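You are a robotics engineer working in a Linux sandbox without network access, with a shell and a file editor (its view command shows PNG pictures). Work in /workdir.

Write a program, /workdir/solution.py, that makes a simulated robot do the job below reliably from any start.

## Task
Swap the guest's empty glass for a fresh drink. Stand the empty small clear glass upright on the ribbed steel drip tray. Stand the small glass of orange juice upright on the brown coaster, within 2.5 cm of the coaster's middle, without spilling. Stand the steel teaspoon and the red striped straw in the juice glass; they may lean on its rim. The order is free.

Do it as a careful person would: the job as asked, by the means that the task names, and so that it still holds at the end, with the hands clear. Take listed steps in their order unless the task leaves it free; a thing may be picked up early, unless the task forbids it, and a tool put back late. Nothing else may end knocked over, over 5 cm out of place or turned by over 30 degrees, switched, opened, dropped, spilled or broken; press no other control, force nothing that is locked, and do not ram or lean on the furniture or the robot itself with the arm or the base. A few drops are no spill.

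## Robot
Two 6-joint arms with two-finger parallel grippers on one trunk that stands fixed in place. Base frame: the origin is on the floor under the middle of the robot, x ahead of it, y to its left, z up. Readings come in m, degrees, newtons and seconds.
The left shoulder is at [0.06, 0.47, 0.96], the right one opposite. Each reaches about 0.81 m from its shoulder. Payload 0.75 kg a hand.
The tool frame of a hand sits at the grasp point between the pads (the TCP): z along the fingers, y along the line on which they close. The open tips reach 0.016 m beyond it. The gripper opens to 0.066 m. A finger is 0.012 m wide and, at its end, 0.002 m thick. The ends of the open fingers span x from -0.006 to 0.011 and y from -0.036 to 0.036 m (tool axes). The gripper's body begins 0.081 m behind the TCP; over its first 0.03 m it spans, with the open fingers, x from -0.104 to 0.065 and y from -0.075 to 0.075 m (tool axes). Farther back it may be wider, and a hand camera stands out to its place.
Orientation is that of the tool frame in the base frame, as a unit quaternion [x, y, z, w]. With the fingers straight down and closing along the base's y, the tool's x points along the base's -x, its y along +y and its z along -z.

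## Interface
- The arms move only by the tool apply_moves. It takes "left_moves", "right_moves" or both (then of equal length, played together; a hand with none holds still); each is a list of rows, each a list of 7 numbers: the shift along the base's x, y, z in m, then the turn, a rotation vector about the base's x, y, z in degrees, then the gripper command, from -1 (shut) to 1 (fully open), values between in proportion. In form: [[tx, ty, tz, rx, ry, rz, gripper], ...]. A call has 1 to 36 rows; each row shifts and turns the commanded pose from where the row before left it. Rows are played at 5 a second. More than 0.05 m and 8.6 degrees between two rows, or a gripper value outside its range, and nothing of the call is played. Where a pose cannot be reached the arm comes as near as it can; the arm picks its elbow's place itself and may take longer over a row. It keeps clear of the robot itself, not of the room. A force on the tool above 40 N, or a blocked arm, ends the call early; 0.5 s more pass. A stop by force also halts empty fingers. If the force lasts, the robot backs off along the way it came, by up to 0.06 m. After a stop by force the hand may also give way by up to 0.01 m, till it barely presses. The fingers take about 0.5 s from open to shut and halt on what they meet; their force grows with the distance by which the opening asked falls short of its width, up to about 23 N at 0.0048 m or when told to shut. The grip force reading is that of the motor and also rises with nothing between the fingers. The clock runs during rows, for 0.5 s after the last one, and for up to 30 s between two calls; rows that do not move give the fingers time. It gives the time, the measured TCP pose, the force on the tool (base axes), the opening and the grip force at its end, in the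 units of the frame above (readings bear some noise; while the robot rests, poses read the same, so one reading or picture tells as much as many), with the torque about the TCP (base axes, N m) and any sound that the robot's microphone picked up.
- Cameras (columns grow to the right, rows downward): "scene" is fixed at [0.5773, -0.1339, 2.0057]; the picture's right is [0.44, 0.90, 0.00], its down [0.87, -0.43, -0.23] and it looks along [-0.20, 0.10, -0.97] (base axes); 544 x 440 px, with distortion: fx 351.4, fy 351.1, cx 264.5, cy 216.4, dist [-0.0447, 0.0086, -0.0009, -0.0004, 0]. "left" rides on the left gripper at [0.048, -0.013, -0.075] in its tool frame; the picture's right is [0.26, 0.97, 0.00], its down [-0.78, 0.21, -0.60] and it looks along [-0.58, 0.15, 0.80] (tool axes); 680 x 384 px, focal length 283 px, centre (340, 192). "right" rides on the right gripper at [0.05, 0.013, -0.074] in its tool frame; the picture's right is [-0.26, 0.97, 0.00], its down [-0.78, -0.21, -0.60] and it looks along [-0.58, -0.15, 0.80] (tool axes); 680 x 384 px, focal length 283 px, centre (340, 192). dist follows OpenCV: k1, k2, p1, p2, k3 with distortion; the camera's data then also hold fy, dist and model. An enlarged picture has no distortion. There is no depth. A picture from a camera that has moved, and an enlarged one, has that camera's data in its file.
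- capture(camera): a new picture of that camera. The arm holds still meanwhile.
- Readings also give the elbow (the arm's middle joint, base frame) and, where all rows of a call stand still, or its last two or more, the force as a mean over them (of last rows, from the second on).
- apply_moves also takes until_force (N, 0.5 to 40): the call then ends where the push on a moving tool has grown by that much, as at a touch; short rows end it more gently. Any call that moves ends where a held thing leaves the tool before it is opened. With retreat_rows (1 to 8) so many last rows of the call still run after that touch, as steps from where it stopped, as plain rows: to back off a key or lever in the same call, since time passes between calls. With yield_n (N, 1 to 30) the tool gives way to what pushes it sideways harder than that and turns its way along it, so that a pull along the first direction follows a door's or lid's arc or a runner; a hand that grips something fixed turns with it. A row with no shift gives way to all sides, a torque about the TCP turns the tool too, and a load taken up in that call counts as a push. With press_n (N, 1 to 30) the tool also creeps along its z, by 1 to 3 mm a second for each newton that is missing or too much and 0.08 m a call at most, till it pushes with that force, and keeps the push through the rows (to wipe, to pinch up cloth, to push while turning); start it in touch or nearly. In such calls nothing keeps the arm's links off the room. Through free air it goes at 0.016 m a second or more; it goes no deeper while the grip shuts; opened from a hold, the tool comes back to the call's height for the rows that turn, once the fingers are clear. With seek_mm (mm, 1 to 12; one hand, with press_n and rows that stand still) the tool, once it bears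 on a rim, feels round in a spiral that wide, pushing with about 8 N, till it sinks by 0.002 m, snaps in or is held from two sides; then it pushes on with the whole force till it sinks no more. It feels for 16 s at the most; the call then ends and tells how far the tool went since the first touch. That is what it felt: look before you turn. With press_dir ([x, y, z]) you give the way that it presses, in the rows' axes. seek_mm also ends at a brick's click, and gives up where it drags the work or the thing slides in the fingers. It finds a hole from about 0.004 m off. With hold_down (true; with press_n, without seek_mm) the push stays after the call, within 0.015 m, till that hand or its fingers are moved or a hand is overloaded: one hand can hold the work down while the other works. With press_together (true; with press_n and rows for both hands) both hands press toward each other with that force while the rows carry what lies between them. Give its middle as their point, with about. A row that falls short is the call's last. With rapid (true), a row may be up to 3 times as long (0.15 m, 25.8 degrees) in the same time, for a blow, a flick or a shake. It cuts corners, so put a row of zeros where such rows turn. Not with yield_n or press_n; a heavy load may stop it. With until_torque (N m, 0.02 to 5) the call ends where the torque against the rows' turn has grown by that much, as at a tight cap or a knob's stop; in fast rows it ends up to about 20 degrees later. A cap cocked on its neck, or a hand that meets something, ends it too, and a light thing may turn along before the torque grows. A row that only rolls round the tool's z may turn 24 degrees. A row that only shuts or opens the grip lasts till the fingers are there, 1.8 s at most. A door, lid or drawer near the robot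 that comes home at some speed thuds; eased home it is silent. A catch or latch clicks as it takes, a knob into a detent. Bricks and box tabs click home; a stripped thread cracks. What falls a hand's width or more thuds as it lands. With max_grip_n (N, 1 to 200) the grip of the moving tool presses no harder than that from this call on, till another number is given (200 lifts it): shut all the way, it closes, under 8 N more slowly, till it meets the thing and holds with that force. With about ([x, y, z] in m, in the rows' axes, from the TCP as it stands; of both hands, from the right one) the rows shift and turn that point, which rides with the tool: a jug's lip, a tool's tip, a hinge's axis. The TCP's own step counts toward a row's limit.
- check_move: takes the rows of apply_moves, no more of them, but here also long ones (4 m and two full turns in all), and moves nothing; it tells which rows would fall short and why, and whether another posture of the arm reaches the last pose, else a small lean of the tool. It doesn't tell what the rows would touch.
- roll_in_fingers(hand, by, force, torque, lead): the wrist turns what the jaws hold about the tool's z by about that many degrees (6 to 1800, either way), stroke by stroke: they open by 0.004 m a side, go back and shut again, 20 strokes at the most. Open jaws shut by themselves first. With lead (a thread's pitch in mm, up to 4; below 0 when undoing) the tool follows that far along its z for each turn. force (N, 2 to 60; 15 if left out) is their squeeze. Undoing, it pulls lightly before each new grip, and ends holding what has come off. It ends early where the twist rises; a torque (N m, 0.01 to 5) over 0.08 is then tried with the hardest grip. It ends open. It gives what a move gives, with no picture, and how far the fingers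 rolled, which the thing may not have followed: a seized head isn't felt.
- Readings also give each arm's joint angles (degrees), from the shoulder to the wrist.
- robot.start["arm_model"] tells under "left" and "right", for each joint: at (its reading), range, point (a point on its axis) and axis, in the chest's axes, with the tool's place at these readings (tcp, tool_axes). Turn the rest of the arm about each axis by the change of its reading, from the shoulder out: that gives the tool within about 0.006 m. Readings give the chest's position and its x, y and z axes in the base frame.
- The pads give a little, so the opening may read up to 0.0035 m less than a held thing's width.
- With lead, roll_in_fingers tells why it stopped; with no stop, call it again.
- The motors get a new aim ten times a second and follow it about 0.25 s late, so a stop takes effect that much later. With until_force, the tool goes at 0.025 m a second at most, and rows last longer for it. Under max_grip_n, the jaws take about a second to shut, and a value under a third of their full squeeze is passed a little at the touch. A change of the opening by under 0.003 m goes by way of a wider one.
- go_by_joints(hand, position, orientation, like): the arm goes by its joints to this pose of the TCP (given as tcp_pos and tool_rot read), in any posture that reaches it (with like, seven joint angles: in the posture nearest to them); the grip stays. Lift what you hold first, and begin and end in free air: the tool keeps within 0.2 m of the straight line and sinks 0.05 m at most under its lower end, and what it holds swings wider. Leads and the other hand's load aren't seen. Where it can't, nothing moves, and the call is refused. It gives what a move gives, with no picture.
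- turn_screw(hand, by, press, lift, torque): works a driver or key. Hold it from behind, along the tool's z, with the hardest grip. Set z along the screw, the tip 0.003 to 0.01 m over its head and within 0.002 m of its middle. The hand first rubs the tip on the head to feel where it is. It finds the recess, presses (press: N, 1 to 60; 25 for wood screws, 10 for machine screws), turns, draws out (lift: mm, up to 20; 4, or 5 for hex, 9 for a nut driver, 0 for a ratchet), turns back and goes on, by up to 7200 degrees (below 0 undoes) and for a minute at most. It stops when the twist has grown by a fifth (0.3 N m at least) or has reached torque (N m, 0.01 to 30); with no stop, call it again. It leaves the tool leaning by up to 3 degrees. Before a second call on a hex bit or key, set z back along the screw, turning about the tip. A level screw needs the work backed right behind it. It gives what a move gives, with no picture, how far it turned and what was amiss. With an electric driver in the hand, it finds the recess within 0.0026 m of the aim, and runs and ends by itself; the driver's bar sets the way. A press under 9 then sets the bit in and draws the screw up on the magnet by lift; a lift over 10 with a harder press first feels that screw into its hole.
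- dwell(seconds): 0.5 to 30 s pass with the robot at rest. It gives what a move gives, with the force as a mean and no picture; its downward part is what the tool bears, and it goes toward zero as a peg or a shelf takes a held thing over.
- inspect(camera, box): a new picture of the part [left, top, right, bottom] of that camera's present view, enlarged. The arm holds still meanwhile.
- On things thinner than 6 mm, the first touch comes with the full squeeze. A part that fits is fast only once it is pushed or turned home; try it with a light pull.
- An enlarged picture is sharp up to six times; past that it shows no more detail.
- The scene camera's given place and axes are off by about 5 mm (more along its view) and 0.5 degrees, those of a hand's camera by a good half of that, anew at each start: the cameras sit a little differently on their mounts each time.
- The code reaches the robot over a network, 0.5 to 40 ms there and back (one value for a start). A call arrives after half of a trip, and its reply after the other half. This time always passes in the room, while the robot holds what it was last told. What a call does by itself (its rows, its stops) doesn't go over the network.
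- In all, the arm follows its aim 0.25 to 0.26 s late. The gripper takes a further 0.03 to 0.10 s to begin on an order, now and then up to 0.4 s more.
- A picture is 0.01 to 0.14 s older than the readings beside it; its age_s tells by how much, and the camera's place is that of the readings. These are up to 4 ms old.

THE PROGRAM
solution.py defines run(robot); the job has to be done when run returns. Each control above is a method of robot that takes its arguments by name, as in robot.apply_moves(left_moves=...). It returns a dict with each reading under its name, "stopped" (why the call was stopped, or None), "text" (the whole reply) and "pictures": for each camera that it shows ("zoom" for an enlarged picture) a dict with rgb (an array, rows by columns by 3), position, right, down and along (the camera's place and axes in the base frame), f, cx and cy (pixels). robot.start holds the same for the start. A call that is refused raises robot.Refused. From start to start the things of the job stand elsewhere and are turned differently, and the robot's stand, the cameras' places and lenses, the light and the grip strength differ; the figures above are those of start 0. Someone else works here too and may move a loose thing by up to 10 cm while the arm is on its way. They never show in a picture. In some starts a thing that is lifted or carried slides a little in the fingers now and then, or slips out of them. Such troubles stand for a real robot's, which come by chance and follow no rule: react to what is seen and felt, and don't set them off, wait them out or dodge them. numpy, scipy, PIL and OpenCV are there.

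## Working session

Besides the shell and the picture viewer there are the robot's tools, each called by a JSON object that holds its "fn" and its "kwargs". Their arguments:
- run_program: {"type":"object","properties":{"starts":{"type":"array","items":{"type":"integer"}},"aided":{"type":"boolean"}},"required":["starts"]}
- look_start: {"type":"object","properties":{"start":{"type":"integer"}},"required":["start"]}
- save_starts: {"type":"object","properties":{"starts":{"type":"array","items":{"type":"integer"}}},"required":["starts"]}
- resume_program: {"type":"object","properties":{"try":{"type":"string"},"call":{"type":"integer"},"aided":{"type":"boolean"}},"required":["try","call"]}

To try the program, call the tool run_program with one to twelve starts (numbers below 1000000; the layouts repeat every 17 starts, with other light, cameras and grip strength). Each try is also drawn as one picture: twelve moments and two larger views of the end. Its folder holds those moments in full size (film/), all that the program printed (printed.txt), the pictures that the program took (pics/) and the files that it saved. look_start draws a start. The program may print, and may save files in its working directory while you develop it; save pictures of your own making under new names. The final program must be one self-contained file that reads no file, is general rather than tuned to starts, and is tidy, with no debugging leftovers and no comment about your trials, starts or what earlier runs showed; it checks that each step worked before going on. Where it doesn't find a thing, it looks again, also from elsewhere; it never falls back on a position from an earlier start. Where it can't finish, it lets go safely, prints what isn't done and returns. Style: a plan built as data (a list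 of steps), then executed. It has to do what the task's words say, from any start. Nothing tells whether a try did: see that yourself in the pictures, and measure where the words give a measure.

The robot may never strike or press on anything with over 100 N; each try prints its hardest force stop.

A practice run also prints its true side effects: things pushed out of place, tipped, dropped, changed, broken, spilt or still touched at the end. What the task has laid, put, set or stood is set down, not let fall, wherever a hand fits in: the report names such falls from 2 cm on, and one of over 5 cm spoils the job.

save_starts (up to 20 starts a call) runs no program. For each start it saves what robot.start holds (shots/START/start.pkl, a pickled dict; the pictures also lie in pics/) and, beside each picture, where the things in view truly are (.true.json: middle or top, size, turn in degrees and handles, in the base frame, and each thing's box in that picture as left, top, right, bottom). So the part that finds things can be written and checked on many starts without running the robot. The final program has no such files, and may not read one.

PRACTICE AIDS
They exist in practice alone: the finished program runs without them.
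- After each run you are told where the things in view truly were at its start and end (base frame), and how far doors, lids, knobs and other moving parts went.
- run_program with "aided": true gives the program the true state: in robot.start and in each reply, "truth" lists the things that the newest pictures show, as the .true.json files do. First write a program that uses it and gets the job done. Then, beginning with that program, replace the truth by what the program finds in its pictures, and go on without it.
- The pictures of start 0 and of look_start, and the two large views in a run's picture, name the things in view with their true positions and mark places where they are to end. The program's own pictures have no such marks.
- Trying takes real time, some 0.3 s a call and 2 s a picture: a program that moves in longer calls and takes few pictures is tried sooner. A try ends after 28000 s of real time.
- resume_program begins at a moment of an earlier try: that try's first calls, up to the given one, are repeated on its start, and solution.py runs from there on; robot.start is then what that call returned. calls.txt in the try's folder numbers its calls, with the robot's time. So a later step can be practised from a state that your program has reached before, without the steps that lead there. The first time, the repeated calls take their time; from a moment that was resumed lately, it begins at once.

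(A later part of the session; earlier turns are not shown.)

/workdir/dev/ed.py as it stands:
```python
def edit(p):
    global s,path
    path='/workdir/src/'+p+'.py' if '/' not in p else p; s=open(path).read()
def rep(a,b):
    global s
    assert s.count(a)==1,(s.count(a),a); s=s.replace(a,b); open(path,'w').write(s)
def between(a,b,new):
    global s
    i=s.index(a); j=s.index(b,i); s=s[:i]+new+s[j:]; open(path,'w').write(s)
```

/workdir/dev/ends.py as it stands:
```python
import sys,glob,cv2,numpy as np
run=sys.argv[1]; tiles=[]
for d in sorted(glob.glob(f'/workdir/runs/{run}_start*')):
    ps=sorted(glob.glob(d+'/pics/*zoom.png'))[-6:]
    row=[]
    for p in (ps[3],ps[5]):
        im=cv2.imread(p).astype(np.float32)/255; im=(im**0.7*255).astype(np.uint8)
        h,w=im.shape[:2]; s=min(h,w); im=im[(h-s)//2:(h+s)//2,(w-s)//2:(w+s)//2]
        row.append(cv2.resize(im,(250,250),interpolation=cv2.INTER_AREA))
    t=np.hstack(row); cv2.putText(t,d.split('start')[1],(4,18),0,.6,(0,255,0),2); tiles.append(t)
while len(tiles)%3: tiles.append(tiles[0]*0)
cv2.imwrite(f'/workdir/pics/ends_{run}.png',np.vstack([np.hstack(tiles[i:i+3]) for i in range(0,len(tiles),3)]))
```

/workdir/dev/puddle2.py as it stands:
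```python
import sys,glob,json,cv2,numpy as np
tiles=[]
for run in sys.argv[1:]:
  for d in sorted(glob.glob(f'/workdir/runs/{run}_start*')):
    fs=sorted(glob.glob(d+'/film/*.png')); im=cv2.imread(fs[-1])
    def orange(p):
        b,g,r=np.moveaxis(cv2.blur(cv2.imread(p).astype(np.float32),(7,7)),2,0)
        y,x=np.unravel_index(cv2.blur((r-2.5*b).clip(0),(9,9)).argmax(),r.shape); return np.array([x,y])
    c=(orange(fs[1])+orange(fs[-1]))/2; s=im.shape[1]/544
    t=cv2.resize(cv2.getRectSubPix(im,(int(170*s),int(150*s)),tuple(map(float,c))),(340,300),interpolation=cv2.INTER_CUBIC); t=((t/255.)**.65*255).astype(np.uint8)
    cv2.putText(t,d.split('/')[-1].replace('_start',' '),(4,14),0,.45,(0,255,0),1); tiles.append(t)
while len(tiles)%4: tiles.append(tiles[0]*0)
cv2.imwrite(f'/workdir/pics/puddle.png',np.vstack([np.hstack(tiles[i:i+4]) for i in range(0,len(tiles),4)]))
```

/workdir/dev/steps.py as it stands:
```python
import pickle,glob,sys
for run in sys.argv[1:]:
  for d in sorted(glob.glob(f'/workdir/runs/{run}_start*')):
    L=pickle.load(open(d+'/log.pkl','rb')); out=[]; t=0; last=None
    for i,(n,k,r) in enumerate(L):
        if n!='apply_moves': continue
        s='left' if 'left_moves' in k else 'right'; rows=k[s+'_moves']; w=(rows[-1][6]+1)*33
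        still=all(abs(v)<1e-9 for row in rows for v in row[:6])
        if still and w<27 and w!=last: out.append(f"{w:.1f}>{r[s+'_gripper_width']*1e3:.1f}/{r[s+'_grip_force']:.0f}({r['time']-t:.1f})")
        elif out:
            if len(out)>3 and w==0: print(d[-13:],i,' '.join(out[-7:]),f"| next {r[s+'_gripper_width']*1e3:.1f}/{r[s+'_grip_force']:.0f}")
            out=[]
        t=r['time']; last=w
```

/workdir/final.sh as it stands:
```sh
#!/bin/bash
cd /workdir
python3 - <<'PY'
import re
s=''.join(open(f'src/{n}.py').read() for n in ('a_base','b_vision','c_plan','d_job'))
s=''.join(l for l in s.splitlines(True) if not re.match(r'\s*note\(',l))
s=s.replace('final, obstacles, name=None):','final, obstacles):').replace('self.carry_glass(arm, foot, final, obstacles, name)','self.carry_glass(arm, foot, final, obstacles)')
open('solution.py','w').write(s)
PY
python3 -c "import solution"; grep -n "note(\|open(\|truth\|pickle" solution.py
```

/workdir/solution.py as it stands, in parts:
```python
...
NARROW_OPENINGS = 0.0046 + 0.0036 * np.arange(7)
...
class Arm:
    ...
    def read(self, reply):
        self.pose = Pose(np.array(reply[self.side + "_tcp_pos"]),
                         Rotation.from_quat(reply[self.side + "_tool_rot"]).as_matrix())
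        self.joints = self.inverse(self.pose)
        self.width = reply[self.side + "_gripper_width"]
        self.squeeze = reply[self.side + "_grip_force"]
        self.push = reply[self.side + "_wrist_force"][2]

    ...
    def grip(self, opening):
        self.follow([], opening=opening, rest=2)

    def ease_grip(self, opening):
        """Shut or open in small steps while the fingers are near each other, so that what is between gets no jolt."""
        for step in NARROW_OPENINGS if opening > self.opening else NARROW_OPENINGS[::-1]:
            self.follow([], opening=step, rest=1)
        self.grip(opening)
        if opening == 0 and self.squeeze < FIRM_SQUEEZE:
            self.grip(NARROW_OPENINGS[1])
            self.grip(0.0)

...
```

{"fn": "run_program", "kwargs": {"starts": [2009,1006,1009,131,1011,1012,1014,1015], "aided": true}}

```text
start 2009: the program ran to its end; ended at 337 s after 247 calls; force stops 0; side effects: none; picture: runs/041_start2009/film.png
truly, at the start (base frame, m): small glass middle [0.41, 0.264, 0.949], turned -90.0 degrees; steel drip tray middle [0.449, 0.495, 0.905], turned 136.0 degrees; small glass middle [0.395, 0.162, 0.943], turned -106.0 degrees; coaster middle [0.41, 0.264, 0.903], turned -90.0 degrees; teaspoon middle [0.472, -0.003, 0.907], turned 37.0 degrees; small glass top [0.395, 0.162, 0.908], turned -106.0 degrees; paper straw middle [0.495, -0.137, 0.903], turned -5.0 degrees
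truly, at the end (base frame, m): small glass middle [0.467, 0.49, 0.954], turned -39.0 degrees; steel drip tray middle [0.449, 0.495, 0.905], turned 136.0 degrees; small glass middle [0.419, 0.262, 0.949], turned -82.0 degrees; coaster middle [0.411, 0.264, 0.903], turned -90.0 degrees; teaspoon middle [0.435, 0.254, 0.971], turned 136.0 degrees; small glass top [0.419, 0.262, 0.914], turned -82.0 degrees; paper straw middle [0.44, 0.278, 1.002], turned -143.0 degrees
all done

start 1006: the program ran to its end; ended at 362 s after 259 calls; force stops 0; side effects: none; picture: runs/041_start1006/film.png
truly, at the start (base frame, m): small glass middle [0.41, 0.264, 0.949], turned -90.0 degrees; steel drip tray middle [0.449, 0.495, 0.905], turned 136.0 degrees; small glass middle [0.395, 0.162, 0.943], turned -106.0 degrees; coaster middle [0.41, 0.264, 0.903], turned -90.0 degrees; teaspoon middle [0.472, -0.003, 0.907], turned 37.0 degrees; small glass top [0.395, 0.162, 0.908], turned -106.0 degrees; paper straw middle [0.495, -0.137, 0.903], turned -5.0 degrees
truly, at the end (base frame, m): small glass middle [0.46, 0.49, 0.954], turned -52.0 degrees; steel drip tray middle [0.449, 0.495, 0.905], turned 136.0 degrees; small glass middle [0.413, 0.263, 0.949], turned -106.0 degrees; coaster middle [0.41, 0.264, 0.903], turned -90.0 degrees; teaspoon middle [0.423, 0.25, 0.97], turned 127.0 degrees; small glass top [0.413, 0.263, 0.914], turned -106.0 degrees; paper straw middle [0.45, 0.265, 0.999], turned 163.0 degrees
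all done

start 1009: the program ran to its end; ended at 267 s after 185 calls; force stops 0; side effects: none; picture: runs/041_start1009/film.png
truly, at the start (base frame, m): small glass middle [0.46, 0.093, 0.949], turned -90.0 degrees; steel drip tray middle [0.487, 0.337, 0.905], turned -114.0 degrees; small glass middle [0.416, -0.064, 0.943], turned -106.0 degrees; coaster middle [0.46, 0.093, 0.903], turned -90.0 degrees; teaspoon middle [0.517, -0.194, 0.907], turned 34.0 degrees; paper straw middle [0.511, -0.33, 0.903], turned 24.0 degrees
truly, at the end (base frame, m): small glass middle [0.486, 0.354, 0.954], turned -73.0 degrees; steel drip tray middle [0.487, 0.337, 0.905], turned -114.0 degrees; small glass middle [0.466, 0.101, 0.949], turned -112.0 degrees; coaster middle [0.46, 0.093, 0.903], turned -90.0 degrees; teaspoon middle [0.482, 0.096, 0.971], turned 147.0 degrees; small glass top [0.466, 0.101, 0.914], turned -112.0 degrees; paper straw middle [0.462, 0.065, 0.999], turned 101.0 degrees
all done

start 131: the program ran to its end; ended at 332 s after 223 calls; force stops 0; side effects: none; picture: runs/041_start131/film.png
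truly, at the start (base frame, m): small glass middle [0.375, 0.14, 0.949], turned -90.0 degrees; steel drip tray middle [0.519, 0.295, 0.905], turned 84.0 degrees; small glass middle [0.498, -0.028, 0.943], turned -159.0 degrees; coaster middle [0.375, 0.14, 0.903], turned -90.0 degrees; teaspoon middle [0.528, -0.139, 0.907], turned 163.0 degrees; small glass top [0.498, -0.028, 0.908], turned -159.0 degrees; paper straw middle [0.53, -0.272, 0.903], turned -144.0 degrees
truly, at the end (base frame, m): small glass middle [0.515, 0.286, 0.954], turned -68.0 degrees; steel drip tray middle [0.519, 0.295, 0.905], turned 84.0 degrees; small glass middle [0.375, 0.137, 0.949], turned 167.0 degrees; coaster middle [0.375, 0.14, 0.903], turned -90.0 degrees; teaspoon middle [0.381, 0.119, 0.971], turned 134.0 degrees; small glass top [0.375, 0.137, 0.914], turned 167.0 degrees; paper straw middle [0.349, 0.118, 0.996], turned -143.0 degrees
all done

start 1011: the program ran to its end; ended at 375 s after 254 calls; force stops 0; side effects: none; picture: runs/041_start1011/film.png
truly, at the start (base frame, m): small glass middle [0.41, -0.003, 0.949], turned -90.0 degrees; steel drip tray middle [0.464, 0.318, 0.905], turned 148.0 degrees; small glass middle [0.387, -0.23, 0.943], turned 146.0 degrees; coaster middle [0.41, -0.003, 0.903], turned -90.0 degrees; teaspoon middle [0.573, -0.197, 0.907], turned 140.0 degrees; small glass top [0.387, -0.23, 0.908], turned 146.0 degrees; paper straw middle [0.569, -0.413, 0.903], turned -14.0 degrees
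truly, at the end (base frame, m): small glass middle [0.46, 0.315, 0.954], turned -20.0 degrees; steel drip tray middle [0.464, 0.318, 0.905], turned 148.0 degrees; small glass middle [0.401, -0.006, 0.949], turned 141.0 degrees; coaster middle [0.411, -0.001, 0.903], turned -90.0 degrees; teaspoon middle [0.419, -0.013, 0.971], turned -175.0 degrees; small glass top [0.401, -0.006, 0.914], turned 141.0 degrees; paper straw middle [0.414, -0.039, 0.996], turned 124.0 degrees
stand the teaspoon in the juice: the spoon is not under the hand
all done

start 1012: the program ran to its end; ended at 266 s after 185 calls; force stops 0; side effects: none; picture: runs/041_start1012/film.png
truly, at the start (base frame, m): small glass middle [0.41, 0.178, 0.949], turned -90.0 degrees; steel drip tray middle [0.574, 0.415, 0.905], turned 147.0 degrees; small glass middle [0.54, 0.093, 0.943], turned -54.0 degrees; coaster middle [0.41, 0.178, 0.903], turned -90.0 degrees; teaspoon middle [0.514, -0.061, 0.907], turned -42.0 degrees; small glass top [0.54, 0.093, 0.908], turned -54.0 degrees; paper straw middle [0.504, -0.187, 0.903], turned 6.0 degrees
truly, at the end (base frame, m): small glass middle [0.563, 0.422, 0.954], turned -59.0 degrees; steel drip tray middle [0.574, 0.415, 0.905], turned 147.0 degrees; small glass middle [0.411, 0.181, 0.949], turned -85.0 degrees; coaster middle [0.411, 0.178, 0.903], turned -90.0 degrees; teaspoon middle [0.409, 0.164, 0.971], turned 95.0 degrees; small glass top [0.411, 0.181, 0.914], turned -85.0 degrees; paper straw middle [0.389, 0.174, 1.003], turned 17.0 degrees
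all done

start 1014: the program ran to its end; ended at 359 s after 260 calls; force stops 0; side effects: none; picture: runs/041_start1014/film.png
truly, at the start (base frame, m): small glass middle [0.46, 0.249, 0.949], turned -90.0 degrees; steel drip tray middle [0.607, 0.442, 0.905], turned -154.0 degrees; small glass middle [0.588, 0.089, 0.943], turned -5.0 degrees; coaster middle [0.46, 0.249, 0.903], turned -90.0 degrees; teaspoon middle [0.539, -0.075, 0.907], turned -105.0 degrees; small glass top [0.588, 0.089, 0.908], turned -5.0 degrees; paper straw middle [0.534, -0.227, 0.903], turned 5.0 degrees
truly, at the end (base frame, m): small glass middle [0.605, 0.439, 0.954], turned -42.0 degrees; steel drip tray middle [0.607, 0.442, 0.905], turned -154.0 degrees; small glass middle [0.456, 0.245, 0.949], turned 23.0 degrees; coaster middle [0.461, 0.249, 0.903], turned -90.0 degrees; teaspoon middle [0.465, 0.23, 0.97], turned 130.0 degrees; small glass top [0.456, 0.245, 0.914], turned 23.0 degrees; paper straw middle [0.437, 0.234, 1.002], turned -148.0 degrees
all done

start 1015: the program ran to its end; ended at 337 s after 230 calls; force stops 0; side effects: none; picture: runs/041_start1015/film.png
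truly, at the start (base frame, m): small glass middle [0.375, 0.14, 0.949], turned -90.0 degrees; steel drip tray middle [0.519, 0.295, 0.905], turned 84.0 degrees; small glass middle [0.498, -0.028, 0.943], turned -159.0 degrees; coaster middle [0.375, 0.14, 0.903], turned -90.0 degrees; teaspoon middle [0.528, -0.139, 0.907], turned 163.0 degrees; small glass top [0.498, -0.028, 0.908], turned -159.0 degrees; paper straw middle [0.53, -0.272, 0.903], turned -144.0 degrees
truly, at the end (base frame, m): small glass middle [0.49, 0.293, 0.954], turned -55.0 degrees; steel drip tray middle [0.519, 0.295, 0.905], turned 84.0 degrees; small glass middle [0.381, 0.144, 0.949], turned 162.0 degrees; coaster middle [0.375, 0.139, 0.903], turned -90.0 degrees; teaspoon middle [0.398, 0.135, 0.971], turned 173.0 degrees; small glass top [0.381, 0.144, 0.914], turned 162.0 degrees; paper straw middle [0.365, 0.112, 0.997], turned -99.0 degrees
all done
```

```bash
cd /workdir; python3 dev/steps.py 041; python3 dev/slide.py 041; python3 dev/puddle2.py 041
```

```text
041_start1006 40 22.6>23.1/0(1.2) 19.0>19.2/0(1.3) 15.4>15.1/0(0.7) 11.8>12.3/0(1.2) 8.2>8.0/0(1.2) 4.6>5.6/0(1.3) 0.0>2.9/33(1.1) | next 2.9/33
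041_start1006 83 22.6>22.9/0(1.4) 19.0>18.9/0(1.2) 15.4>14.8/0(1.3) 11.8>12.0/0(1.2) 8.2>8.5/0(0.7) 4.6>4.6/1(1.2) 0.0>4.0/32(1.1) | next 4.0/33
041_start1009 37 22.6>23.1/0(0.7) 19.0>18.9/0(1.2) 15.4>14.9/0(1.3) 11.8>12.4/0(1.2) 8.2>8.3/0(0.7) 4.6>4.3/1(1.2) 0.0>3.5/30(1.1) | next 3.5/30
041_start1009 83 22.6>23.2/0(1.0) 19.0>19.4/0(0.7) 15.4>15.3/1(1.2) 11.8>12.4/1(1.3) 8.2>8.4/0(1.2) 4.6>6.3/26(1.2) 0.0>6.3/26(0.9) | next 6.3/25
041_start1011 39 22.6>22.9/0(1.2) 19.0>19.2/0(0.7) 15.4>14.9/0(1.2) 11.8>12.0/0(1.3) 8.2>8.1/0(0.7) 4.6>4.7/2(1.2) 0.0>4.0/33(1.1) | next 3.9/33
041_start1011 87 15.4>15.1/0(1.3) 11.8>12.1/0(1.2) 8.2>8.5/0(0.7) 4.6>6.1/5(1.2) 0.0>6.1/5(5.8) 8.2>8.4/0(0.9) 0.0>5.6/33(1.1) | next 5.1/32
041_start1012 40 22.6>22.9/0(1.3) 19.0>19.1/0(0.7) 15.4>14.9/0(1.2) 11.8>12.3/0(0.8) 8.2>7.4/0(1.2) 4.6>4.2/1(1.3) 0.0>2.9/33(0.9) | next 2.9/33
041_start1012 86 22.6>22.7/1(0.7) 19.0>19.0/0(1.3) 15.4>16.0/0(1.2) 11.8>12.2/1(1.0) 8.2>7.7/0(1.2) 4.6>6.1/10(1.3) 0.0>5.7/33(0.9) | next 5.4/33
041_start1014 38 22.6>22.9/0(1.3) 19.0>19.2/0(0.7) 15.4>14.9/0(1.2) 11.8>12.1/0(1.2) 8.2>8.2/0(1.3) 4.6>5.0/4(0.9) 0.0>3.6/34(1.1) | next 3.6/32
041_start1014 83 22.6>23.0/0(1.2) 19.0>19.1/0(1.2) 15.4>15.8/0(0.8) 11.8>11.7/0(0.7) 8.2>8.7/1(1.2) 4.6>7.5/22(0.9) 0.0>7.5/22(1.0) | next 6.6/18
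041_start1015 39 22.6>22.8/0(0.7) 19.0>19.0/0(1.2) 15.4>15.2/0(0.8) 11.8>11.7/0(0.7) 8.2>7.9/0(0.7) 4.6>4.5/1(1.2) 0.0>3.4/32(1.2) | next 3.4/32
041_start1015 85 22.6>23.0/0(1.2) 19.0>18.9/0(0.7) 15.4>15.1/0(1.2) 11.8>12.0/0(1.3) 8.2>9.4/10(0.7) 4.6>9.4/32(0.9) 0.0>9.3/32(0.9) | next 8.1/32
/041_start131 38 22.6>22.9/0(1.3) 19.0>18.8/0(0.7) 15.4>15.1/0(1.3) 11.8>12.0/0(1.2) 8.2>8.1/0(1.3) 4.6>4.6/2(1.2) 0.0>3.5/29(1.4) | next 3.5/30
/041_start131 83 22.6>22.7/0(1.2) 19.0>19.0/0(0.8) 15.4>16.1/0(1.2) 11.8>12.1/0(1.2) 8.2>8.3/1(1.3) 4.6>7.6/21(0.9) 0.0>7.6/20(0.9) | next 7.5/21
041_start2009 40 22.6>23.0/0(1.2) 19.0>19.2/0(1.3) 15.4>14.9/0(0.7) 11.8>11.7/0(1.2) 8.2>8.3/0(0.7) 4.6>4.7/1(1.3) 0.0>3.7/33(1.3) | next 3.7/33
041_start2009 85 22.6>22.7/0(1.2) 19.0>18.6/0(0.7) 15.4>15.3/0(1.2) 11.8>11.5/0(1.3) 8.2>7.5/0(1.2) 4.6>3.8/1(1.2) 0.0>2.6/34(0.9) | next 2.6/33
041_start1006 91 dz -2 shift 2 w 4.0->3.6 tilt 1->3 foot 0.917 grip 33.2
041_start1006 92 dz 1 shift 1 w 3.6->3.2 tilt 3->3 foot 0.913 grip 32.8
041_start1011 44 dz -1 shift 2 w 3.7->3.2 tilt 2->4 foot 0.933 grip 32.7
041_start1011 87 dz -2 shift 2 w 5.6->5.1 tilt 2->2 foot 0.931 grip 32.2
041_start1012 86 dz 0 shift 1 w 5.7->5.4 tilt 8->7 foot 0.919 grip 33.0
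041_start1014 83 dz -3 shift 5 w 7.5->6.6 tilt 1->4 foot 0.914 grip 18.5
041_start131 86 dz -4 shift 8 w 7.5->5.2 tilt 2->9 foot 0.928 grip 29.7
21 holds 179.79999999999984 s aloft
```

View /workdir/pics/puddle.png

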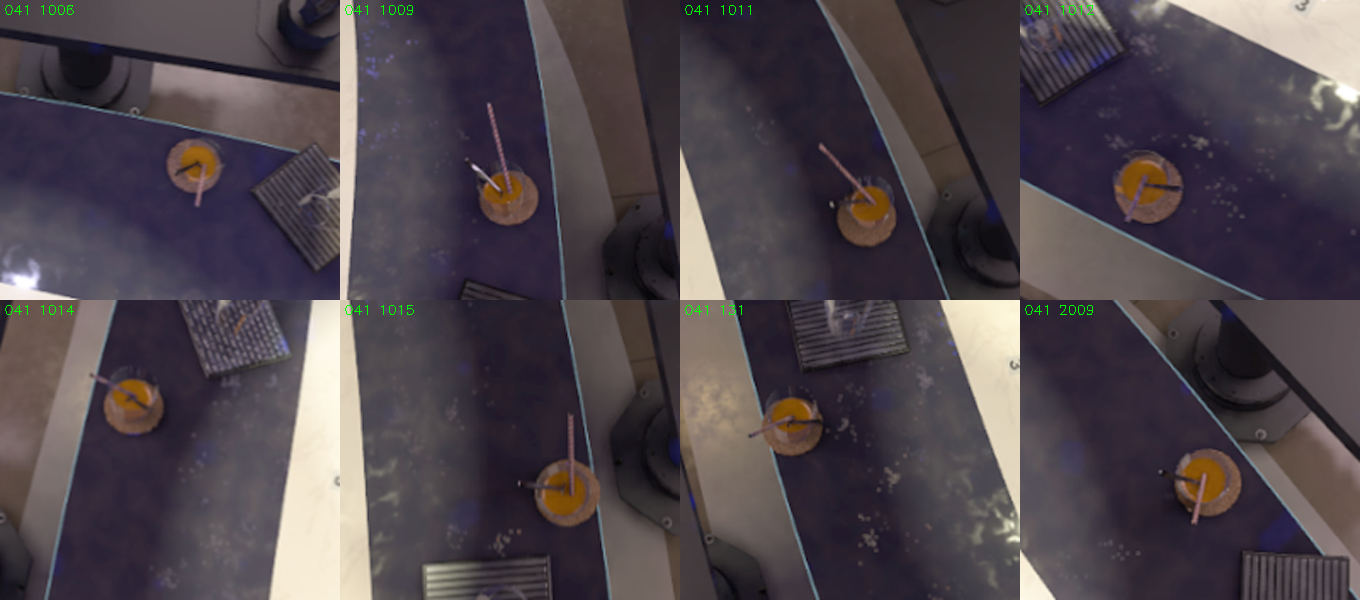

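```bash
cd /workdir; python3 - <<'EOF'
exec(open('/workdir/dev/ed.py').read())
edit('a_base')
rep('''            self.grip(NARROW_OPENINGS[1])
''','''            self.grip(self.width + 0.004)
''')
rep('''        """Shut or open in small steps while the fingers are near each other, so that what is between gets no jolt."""
''','''        """Shut or open in small steps, so that what is between the fingers gets no jolt. A slack grip is renewed."""
''')
EOF
./final.sh; awk 'length>120{print FILENAME": "FNR": "length}' solution.py; cp -r src /tmp/src_042; cp solution.py /tmp/solution_042.py
```

```text
(no output)
```

{"fn": "run_program", "kwargs": {"starts": [2012,2013,2014,2015,2016,2017,2018,2019,2020,2021,2022,2023]}}

```text
start 2012: the program ran to its end; ended at 270 s after 186 calls; force stops 0; side effects: none; picture: runs/042_start2012/film.png
truly, at the start (base frame, m): small glass middle [0.46, 0.093, 0.949], turned -90.0 degrees; steel drip tray middle [0.487, 0.337, 0.905], turned -114.0 degrees; small glass middle [0.416, -0.064, 0.943], turned -106.0 degrees; coaster middle [0.46, 0.093, 0.903], turned -90.0 degrees; teaspoon middle [0.517, -0.194, 0.907], turned 34.0 degrees; small glass top [0.416, -0.064, 0.908], turned -106.0 degrees; paper straw middle [0.511, -0.33, 0.903], turned 24.0 degrees
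truly, at the end (base frame, m): small glass middle [0.494, 0.35, 0.954], turned -87.0 degrees; steel drip tray middle [0.487, 0.337, 0.905], turned -114.0 degrees; small glass middle [0.465, 0.101, 0.949], turned -119.0 degrees; coaster middle [0.461, 0.093, 0.903], turned -90.0 degrees; teaspoon middle [0.446, 0.098, 0.97], turned -9.0 degrees; small glass top [0.465, 0.101, 0.914], turned -119.0 degrees; paper straw middle [0.444, 0.074, 0.996], turned 63.0 degrees
all done

start 2013: the program ran to its end; ended at 303 s after 212 calls; force stops 0; side effects: none; picture: runs/042_start2013/film.png
truly, at the start (base frame, m): small glass middle [0.41, 0.021, 0.949], turned -90.0 degrees; steel drip tray middle [0.429, 0.212, 0.905], turned 2.0 degrees; small glass middle [0.391, -0.158, 0.943], turned -67.0 degrees; coaster middle [0.41, 0.021, 0.903], turned -90.0 degrees; teaspoon middle [0.56, -0.218, 0.907], turned -123.0 degrees; small glass top [0.391, -0.158, 0.908], turned -67.0 degrees; paper straw middle [0.541, -0.324, 0.903], turned 173.0 degrees
truly, at the end (base frame, m): small glass middle [0.422, 0.209, 0.954], turned -67.0 degrees; steel drip tray middle [0.429, 0.212, 0.905], turned 2.0 degrees; small glass middle [0.414, 0.026, 0.949], turned -33.0 degrees; coaster middle [0.411, 0.022, 0.903], turned -90.0 degrees; teaspoon middle [0.426, 0.04, 0.971], turned -109.0 degrees; paper straw middle [0.444, 0.006, 0.997], turned -24.0 degrees
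all done

start 2014: the program ran to its end; ended at 331 s after 222 calls; force stops 0; side effects: none; picture: runs/042_start2014/film.png
truly, at the start (base frame, m): small glass middle [0.41, -0.003, 0.949], turned -90.0 degrees; steel drip tray middle [0.464, 0.318, 0.905], turned 148.0 degrees; small glass middle [0.387, -0.23, 0.943], turned 147.0 degrees; coaster middle [0.41, -0.003, 0.903], turned -90.0 degrees; teaspoon middle [0.573, -0.197, 0.907], turned 140.0 degrees; small glass top [0.387, -0.23, 0.908], turned 147.0 degrees; paper straw middle [0.569, -0.413, 0.903], turned -14.0 degrees
truly, at the end (base frame, m): small glass middle [0.452, 0.309, 0.954], turned -76.0 degrees; steel drip tray middle [0.464, 0.318, 0.905], turned 148.0 degrees; small glass middle [0.41, -0.005, 0.949], turned 177.0 degrees; coaster middle [0.41, -0.003, 0.903], turned -90.0 degrees; teaspoon middle [0.425, 0.001, 0.97], turned -165.0 degrees; paper straw middle [0.406, 0.018, 1.005], turned -79.0 degrees
all done

start 2015: the program ran to its end; ended at 321 s after 226 calls; force stops 0; side effects: none; picture: runs/042_start2015/film.png
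truly, at the start (base frame, m): small glass middle [0.41, 0.178, 0.949], turned -90.0 degrees; steel drip tray middle [0.574, 0.415, 0.905], turned 147.0 degrees; small glass middle [0.54, 0.093, 0.943], turned -54.0 degrees; coaster middle [0.41, 0.178, 0.903], turned -90.0 degrees; teaspoon middle [0.514, -0.061, 0.907], turned -42.0 degrees; small glass top [0.54, 0.093, 0.908], turned -54.0 degrees; paper straw middle [0.504, -0.187, 0.903], turned 6.0 degrees
truly, at the end (base frame, m): small glass middle [0.558, 0.421, 0.954], turned -67.0 degrees; steel drip tray middle [0.574, 0.415, 0.905], turned 147.0 degrees; small glass middle [0.406, 0.178, 0.949], turned -27.0 degrees; coaster middle [0.41, 0.178, 0.903], turned -90.0 degrees; teaspoon middle [0.406, 0.16, 0.971], turned 108.0 degrees; small glass top [0.406, 0.178, 0.914], turned -27.0 degrees; paper straw middle [0.381, 0.159, 0.998], turned 52.0 degrees
stand the straw in the juice: the right arm stopped: stopped in row 13 (right hand): the held thing left the tool; the commanded pose is now the measured one
all done

start 2016: the program ran to its end; ended at 376 s after 275 calls; force stops 0; side effects: none; picture: runs/042_start2016/film.png
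truly, at the start (base frame, m): small glass middle [0.585, 0.14, 0.949], turned -90.0 degrees; steel drip tray middle [0.603, 0.42, 0.905], turned 153.0 degrees; small glass middle [0.469, -0.084, 0.943], turned 70.0 degrees; coaster middle [0.585, 0.14, 0.903], turned -90.0 degrees; teaspoon middle [0.64, -0.144, 0.907], turned -157.0 degrees; small glass top [0.469, -0.084, 0.908], turned 70.0 degrees; paper straw middle [0.592, -0.286, 0.903], turned -128.0 degrees
truly, at the end (base frame, m): small glass middle [0.606, 0.41, 0.954], turned -86.0 degrees; steel drip tray middle [0.603, 0.42, 0.905], turned 153.0 degrees; small glass middle [0.577, 0.154, 0.949], turned 134.0 degrees; coaster middle [0.585, 0.14, 0.903], turned -90.0 degrees; teaspoon middle [0.591, 0.164, 0.97], turned -146.0 degrees; small glass top [0.577, 0.154, 0.914], turned 134.0 degrees; paper straw middle [0.575, 0.192, 1.0], turned -101.0 degrees
all done

start 2017: the program ran to its end; ended at 370 s after 259 calls; force stops 0; side effects: something was spilt; picture: runs/042_start2017/film.png
truly, at the start (base frame, m): small glass middle [0.46, 0.249, 0.949], turned -90.0 degrees; steel drip tray middle [0.607, 0.442, 0.905], turned -154.0 degrees; small glass middle [0.588, 0.089, 0.943], turned -5.0 degrees; coaster middle [0.46, 0.249, 0.903], turned -90.0 degrees; teaspoon middle [0.539, -0.075, 0.907], turned -105.0 degrees; small glass top [0.588, 0.089, 0.908], turned -5.0 degrees; paper straw middle [0.534, -0.227, 0.903], turned 5.0 degrees
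truly, at the end (base frame, m): small glass middle [0.606, 0.437, 0.954], turned -42.0 degrees; steel drip tray middle [0.607, 0.442, 0.905], turned -154.0 degrees; small glass middle [0.471, 0.241, 0.949], turned -6.0 degrees; coaster middle [0.46, 0.249, 0.903], turned -90.0 degrees; teaspoon middle [0.461, 0.227, 0.972], turned 52.0 degrees; small glass top [0.471, 0.241, 0.914], turned -6.0 degrees; paper straw middle [0.45, 0.247, 1.005], turned 169.0 degrees
stand the teaspoon in the juice: the right arm stopped: stopped in row 11 (right hand): the held thing left the tool; the commanded pose is now the measured one
all done

start 2018: the program ran to its end; ended at 318 s after 221 calls; force stops 0; side effects: none; picture: runs/042_start2018/film.png
truly, at the start (base frame, m): small glass middle [0.375, 0.14, 0.949], turned -90.0 degrees; steel drip tray middle [0.519, 0.295, 0.905], turned 84.0 degrees; small glass middle [0.498, -0.028, 0.943], turned -159.0 degrees; coaster middle [0.375, 0.14, 0.903], turned -90.0 degrees; teaspoon middle [0.528, -0.139, 0.907], turned 163.0 degrees; small glass top [0.498, -0.028, 0.908], turned -159.0 degrees; paper straw middle [0.53, -0.272, 0.903], turned -144.0 degrees
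truly, at the end (base frame, m): small glass middle [0.515, 0.288, 0.954], turned -73.0 degrees; steel drip tray middle [0.519, 0.295, 0.905], turned 84.0 degrees; small glass middle [0.377, 0.142, 0.949], turned -157.0 degrees; coaster middle [0.375, 0.14, 0.903], turned -90.0 degrees; teaspoon middle [0.397, 0.137, 0.971], turned 140.0 degrees; small glass top [0.377, 0.142, 0.914], turned -157.0 degrees; paper straw middle [0.371, 0.107, 0.996], turned -115.0 degrees
all done

start 2019: the program ran to its end; ended at 316 s after 221 calls; force stops 0; side effects: none; picture: runs/042_start2019/film.png
truly, at the start (base frame, m): small glass middle [0.46, -0.045, 0.949], turned -90.0 degrees; steel drip tray middle [0.459, 0.134, 0.905], turned -174.0 degrees; small glass middle [0.558, -0.133, 0.943], turned -99.0 degrees; coaster middle [0.46, -0.045, 0.903], turned -90.0 degrees; teaspoon middle [0.487, -0.323, 0.907], turned 10.0 degrees; small glass top [0.558, -0.133, 0.908], turned -99.0 degrees; paper straw middle [0.588, -0.468, 0.903], turned 17.0 degrees
truly, at the end (base frame, m): small glass middle [0.47, 0.138, 0.954], turned -108.0 degrees; steel drip tray middle [0.459, 0.134, 0.905], turned -174.0 degrees; small glass middle [0.462, -0.054, 0.949], turned -96.0 degrees; coaster middle [0.46, -0.044, 0.903], turned -90.0 degrees; teaspoon middle [0.475, -0.041, 0.971], turned -156.0 degrees; small glass top [0.462, -0.054, 0.914], turned -96.0 degrees; paper straw middle [0.449, -0.021, 0.995], turned -79.0 degrees
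stand the teaspoon in the juice: the right arm stopped: stopped in row 9 (right hand): the held thing left the tool; the commanded pose is now the measured one
all done

start 2020: the program ran to its end; ended at 283 s after 192 calls; force stops 0; side effects: none; picture: runs/042_start2020/film.png
truly, at the start (base frame, m): small glass middle [0.41, -0.03, 0.949], turned -90.0 degrees; steel drip tray middle [0.519, 0.247, 0.905], turned -135.0 degrees; small glass middle [0.515, -0.129, 0.943], turned -145.0 degrees; coaster middle [0.41, -0.03, 0.903], turned -90.0 degrees; teaspoon middle [0.472, -0.323, 0.907], turned 7.0 degrees; small glass top [0.515, -0.129, 0.908], turned -145.0 degrees; paper straw middle [0.585, -0.411, 0.903], turned 6.0 degrees
truly, at the end (base frame, m): small glass middle [0.506, 0.231, 0.954], turned -61.0 degrees; steel drip tray middle [0.519, 0.247, 0.905], turned -135.0 degrees; small glass middle [0.411, -0.034, 0.949], turned -133.0 degrees; coaster middle [0.411, -0.029, 0.903], turned -90.0 degrees; teaspoon middle [0.424, -0.023, 0.971], turned -149.0 degrees; small glass top [0.411, -0.034, 0.914], turned -133.0 degrees; paper straw middle [0.412, -0.012, 1.002], turned -87.0 degrees
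all done

start 2021: the program ran to its end; ended at 289 s after 205 calls; force stops 0; side effects: none; picture: runs/042_start2021/film.png
truly, at the start (base frame, m): small glass middle [0.46, -0.006, 0.949], turned -90.0 degrees; steel drip tray middle [0.473, 0.198, 0.905], turned -171.0 degrees; small glass middle [0.501, -0.133, 0.943], turned 121.0 degrees; coaster middle [0.46, -0.006, 0.903], turned -90.0 degrees; teaspoon middle [0.569, -0.286, 0.907], turned -13.0 degrees; small glass top [0.501, -0.133, 0.908], turned 121.0 degrees; paper straw middle [0.551, -0.407, 0.903], turned -48.0 degrees
truly, at the end (base frame, m): small glass middle [0.457, 0.193, 0.954], turned -103.0 degrees; steel drip tray middle [0.473, 0.198, 0.905], turned -171.0 degrees; small glass middle [0.46, -0.006, 0.949], turned 114.0 degrees; coaster middle [0.461, -0.006, 0.903], turned -90.0 degrees; teaspoon middle [0.457, 0.012, 0.971], turned -94.0 degrees; small glass top [0.46, -0.006, 0.914], turned 114.0 degrees; paper straw middle [0.425, -0.006, 0.997], turned -16.0 degrees
stand the teaspoon in the juice: the spoon is not under the hand
all done

start 2022: the program ran to its end; ended at 270 s after 188 calls; force stops 0; side effects: none; picture: runs/042_start2022/film.png
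truly, at the start (base frame, m): small glass middle [0.46, 0.135, 0.949], turned -90.0 degrees; steel drip tray middle [0.547, 0.433, 0.905], turned -178.0 degrees; small glass middle [0.426, 0.012, 0.943], turned 52.0 degrees; coaster middle [0.46, 0.135, 0.903], turned -90.0 degrees; teaspoon middle [0.528, -0.073, 0.907], turned 2.0 degrees; small glass top [0.426, 0.012, 0.908], turned 52.0 degrees; paper straw middle [0.508, -0.354, 0.903], turned -138.0 degrees
truly, at the end (base frame, m): small glass middle [0.538, 0.429, 0.954], turned -59.0 degrees; steel drip tray middle [0.547, 0.433, 0.905], turned -178.0 degrees; small glass middle [0.456, 0.133, 0.949], turned 35.0 degrees; coaster middle [0.461, 0.135, 0.903], turned -90.0 degrees; teaspoon middle [0.442, 0.121, 0.971], turned 13.0 degrees; small glass top [0.456, 0.133, 0.914], turned 35.0 degrees; paper straw middle [0.45, 0.107, 0.999], turned -100.0 degrees
all done

start 2023: the program ran to its end; ended at 350 s after 218 calls; force stops 0; side effects: none; picture: runs/042_start2023/film.png
truly, at the start (base frame, m): small glass middle [0.499, 0.14, 0.949], turned -90.0 degrees; steel drip tray middle [0.404, 0.347, 0.905], turned -178.0 degrees; small glass middle [0.466, 0.025, 0.943], turned -66.0 degrees; coaster middle [0.499, 0.14, 0.903], turned -90.0 degrees; teaspoon middle [0.51, -0.19, 0.907], turned -96.0 degrees; small glass top [0.466, 0.025, 0.908], turned -66.0 degrees; paper straw middle [0.68, -0.281, 0.903], turned 139.0 degrees
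truly, at the end (base frame, m): small glass middle [0.391, 0.34, 0.954], turned -82.0 degrees; steel drip tray middle [0.404, 0.347, 0.905], turned -178.0 degrees; small glass middle [0.497, 0.138, 0.949], turned -76.0 degrees; coaster middle [0.499, 0.14, 0.903], turned -90.0 degrees; teaspoon middle [0.483, 0.125, 0.97], turned 61.0 degrees; small glass top [0.497, 0.138, 0.914], turned -76.0 degrees; paper straw middle [0.466, 0.122, 0.995], turned -163.0 degrees
all done
```

```bash
cd /workdir; python3 dev/puddle2.py 042; python3 dev/ends.py 042
```

```text
(no output)
```

View /workdir/pics/puddle.png

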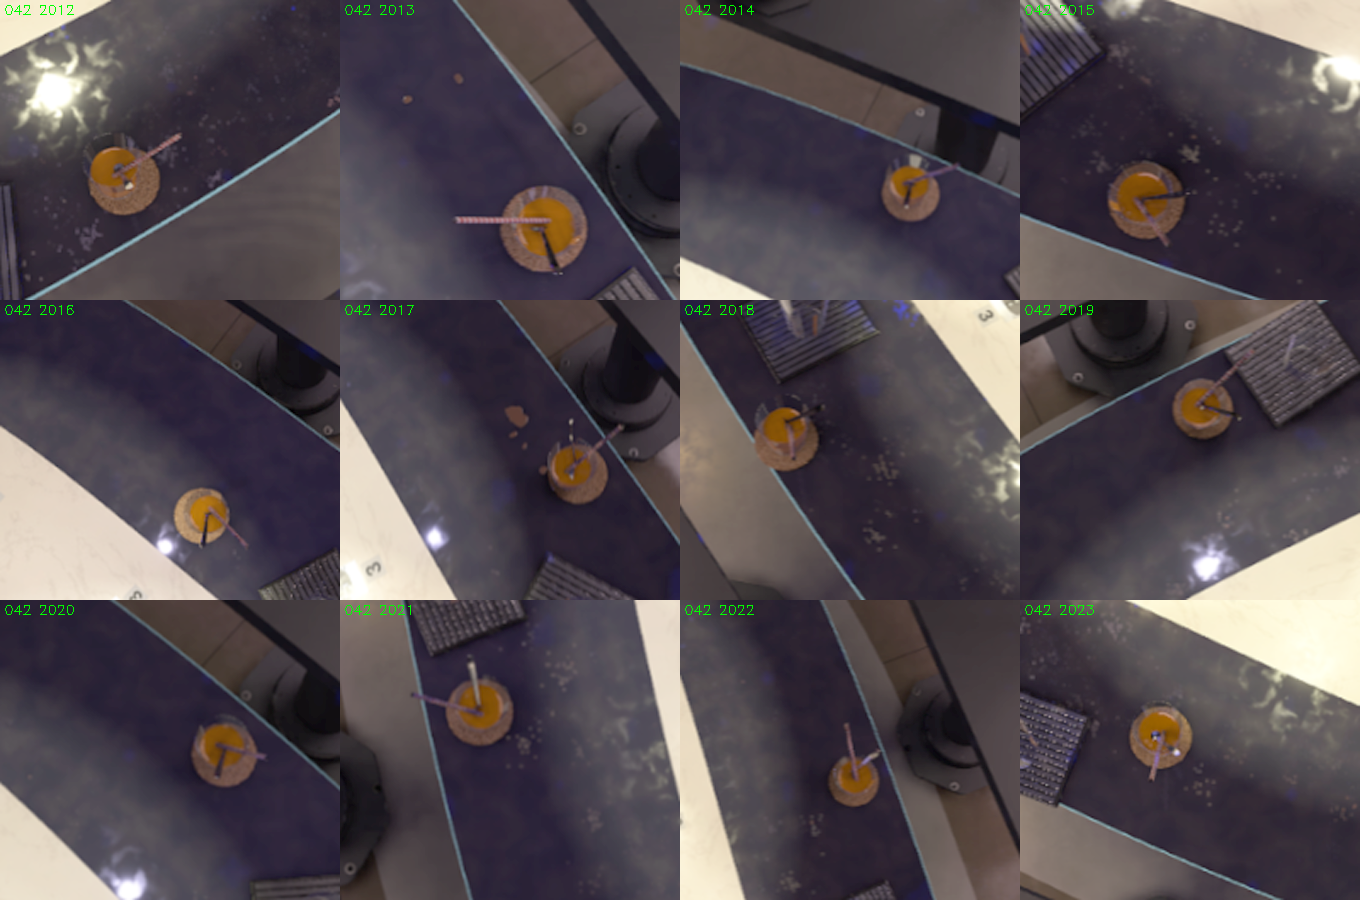

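View /workdir/runs/042_start2017/film.png

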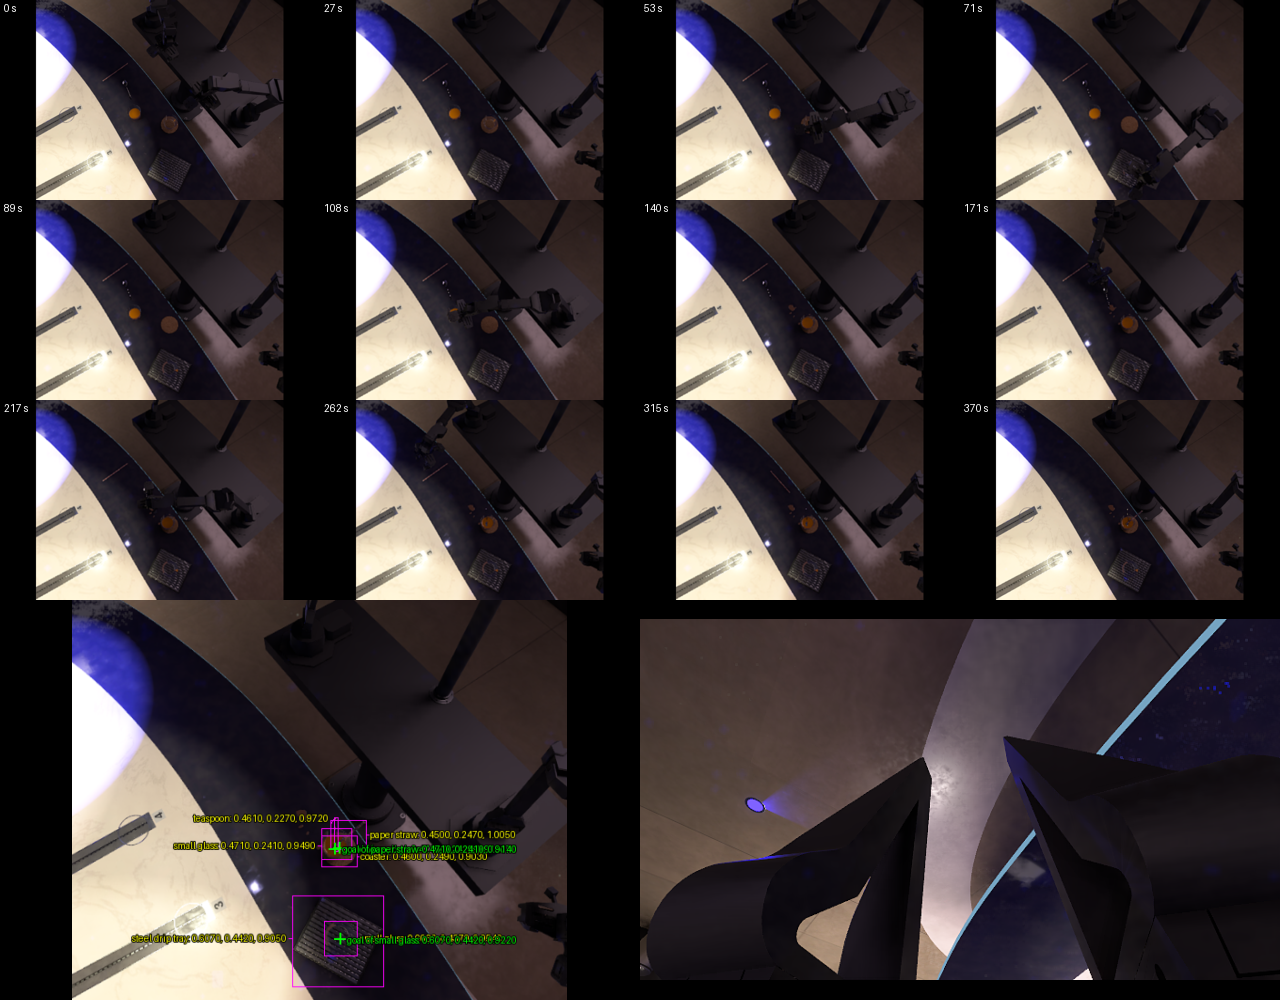

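```bash
cd /workdir; ls; wc -l solution.py src/*.py; cmp solution.py /tmp/solution_042.py && echo same
```

```text
build.sh
dev
final.sh
kin0.py
mont.py
n.sh
pics
runs
shots
solution.py
src
start0
truths.py
  1378 solution.py
   368 src/a_base.py
   380 src/b_vision.py
   241 src/c_plan.py
   412 src/d_job.py
  2779 total
same
```

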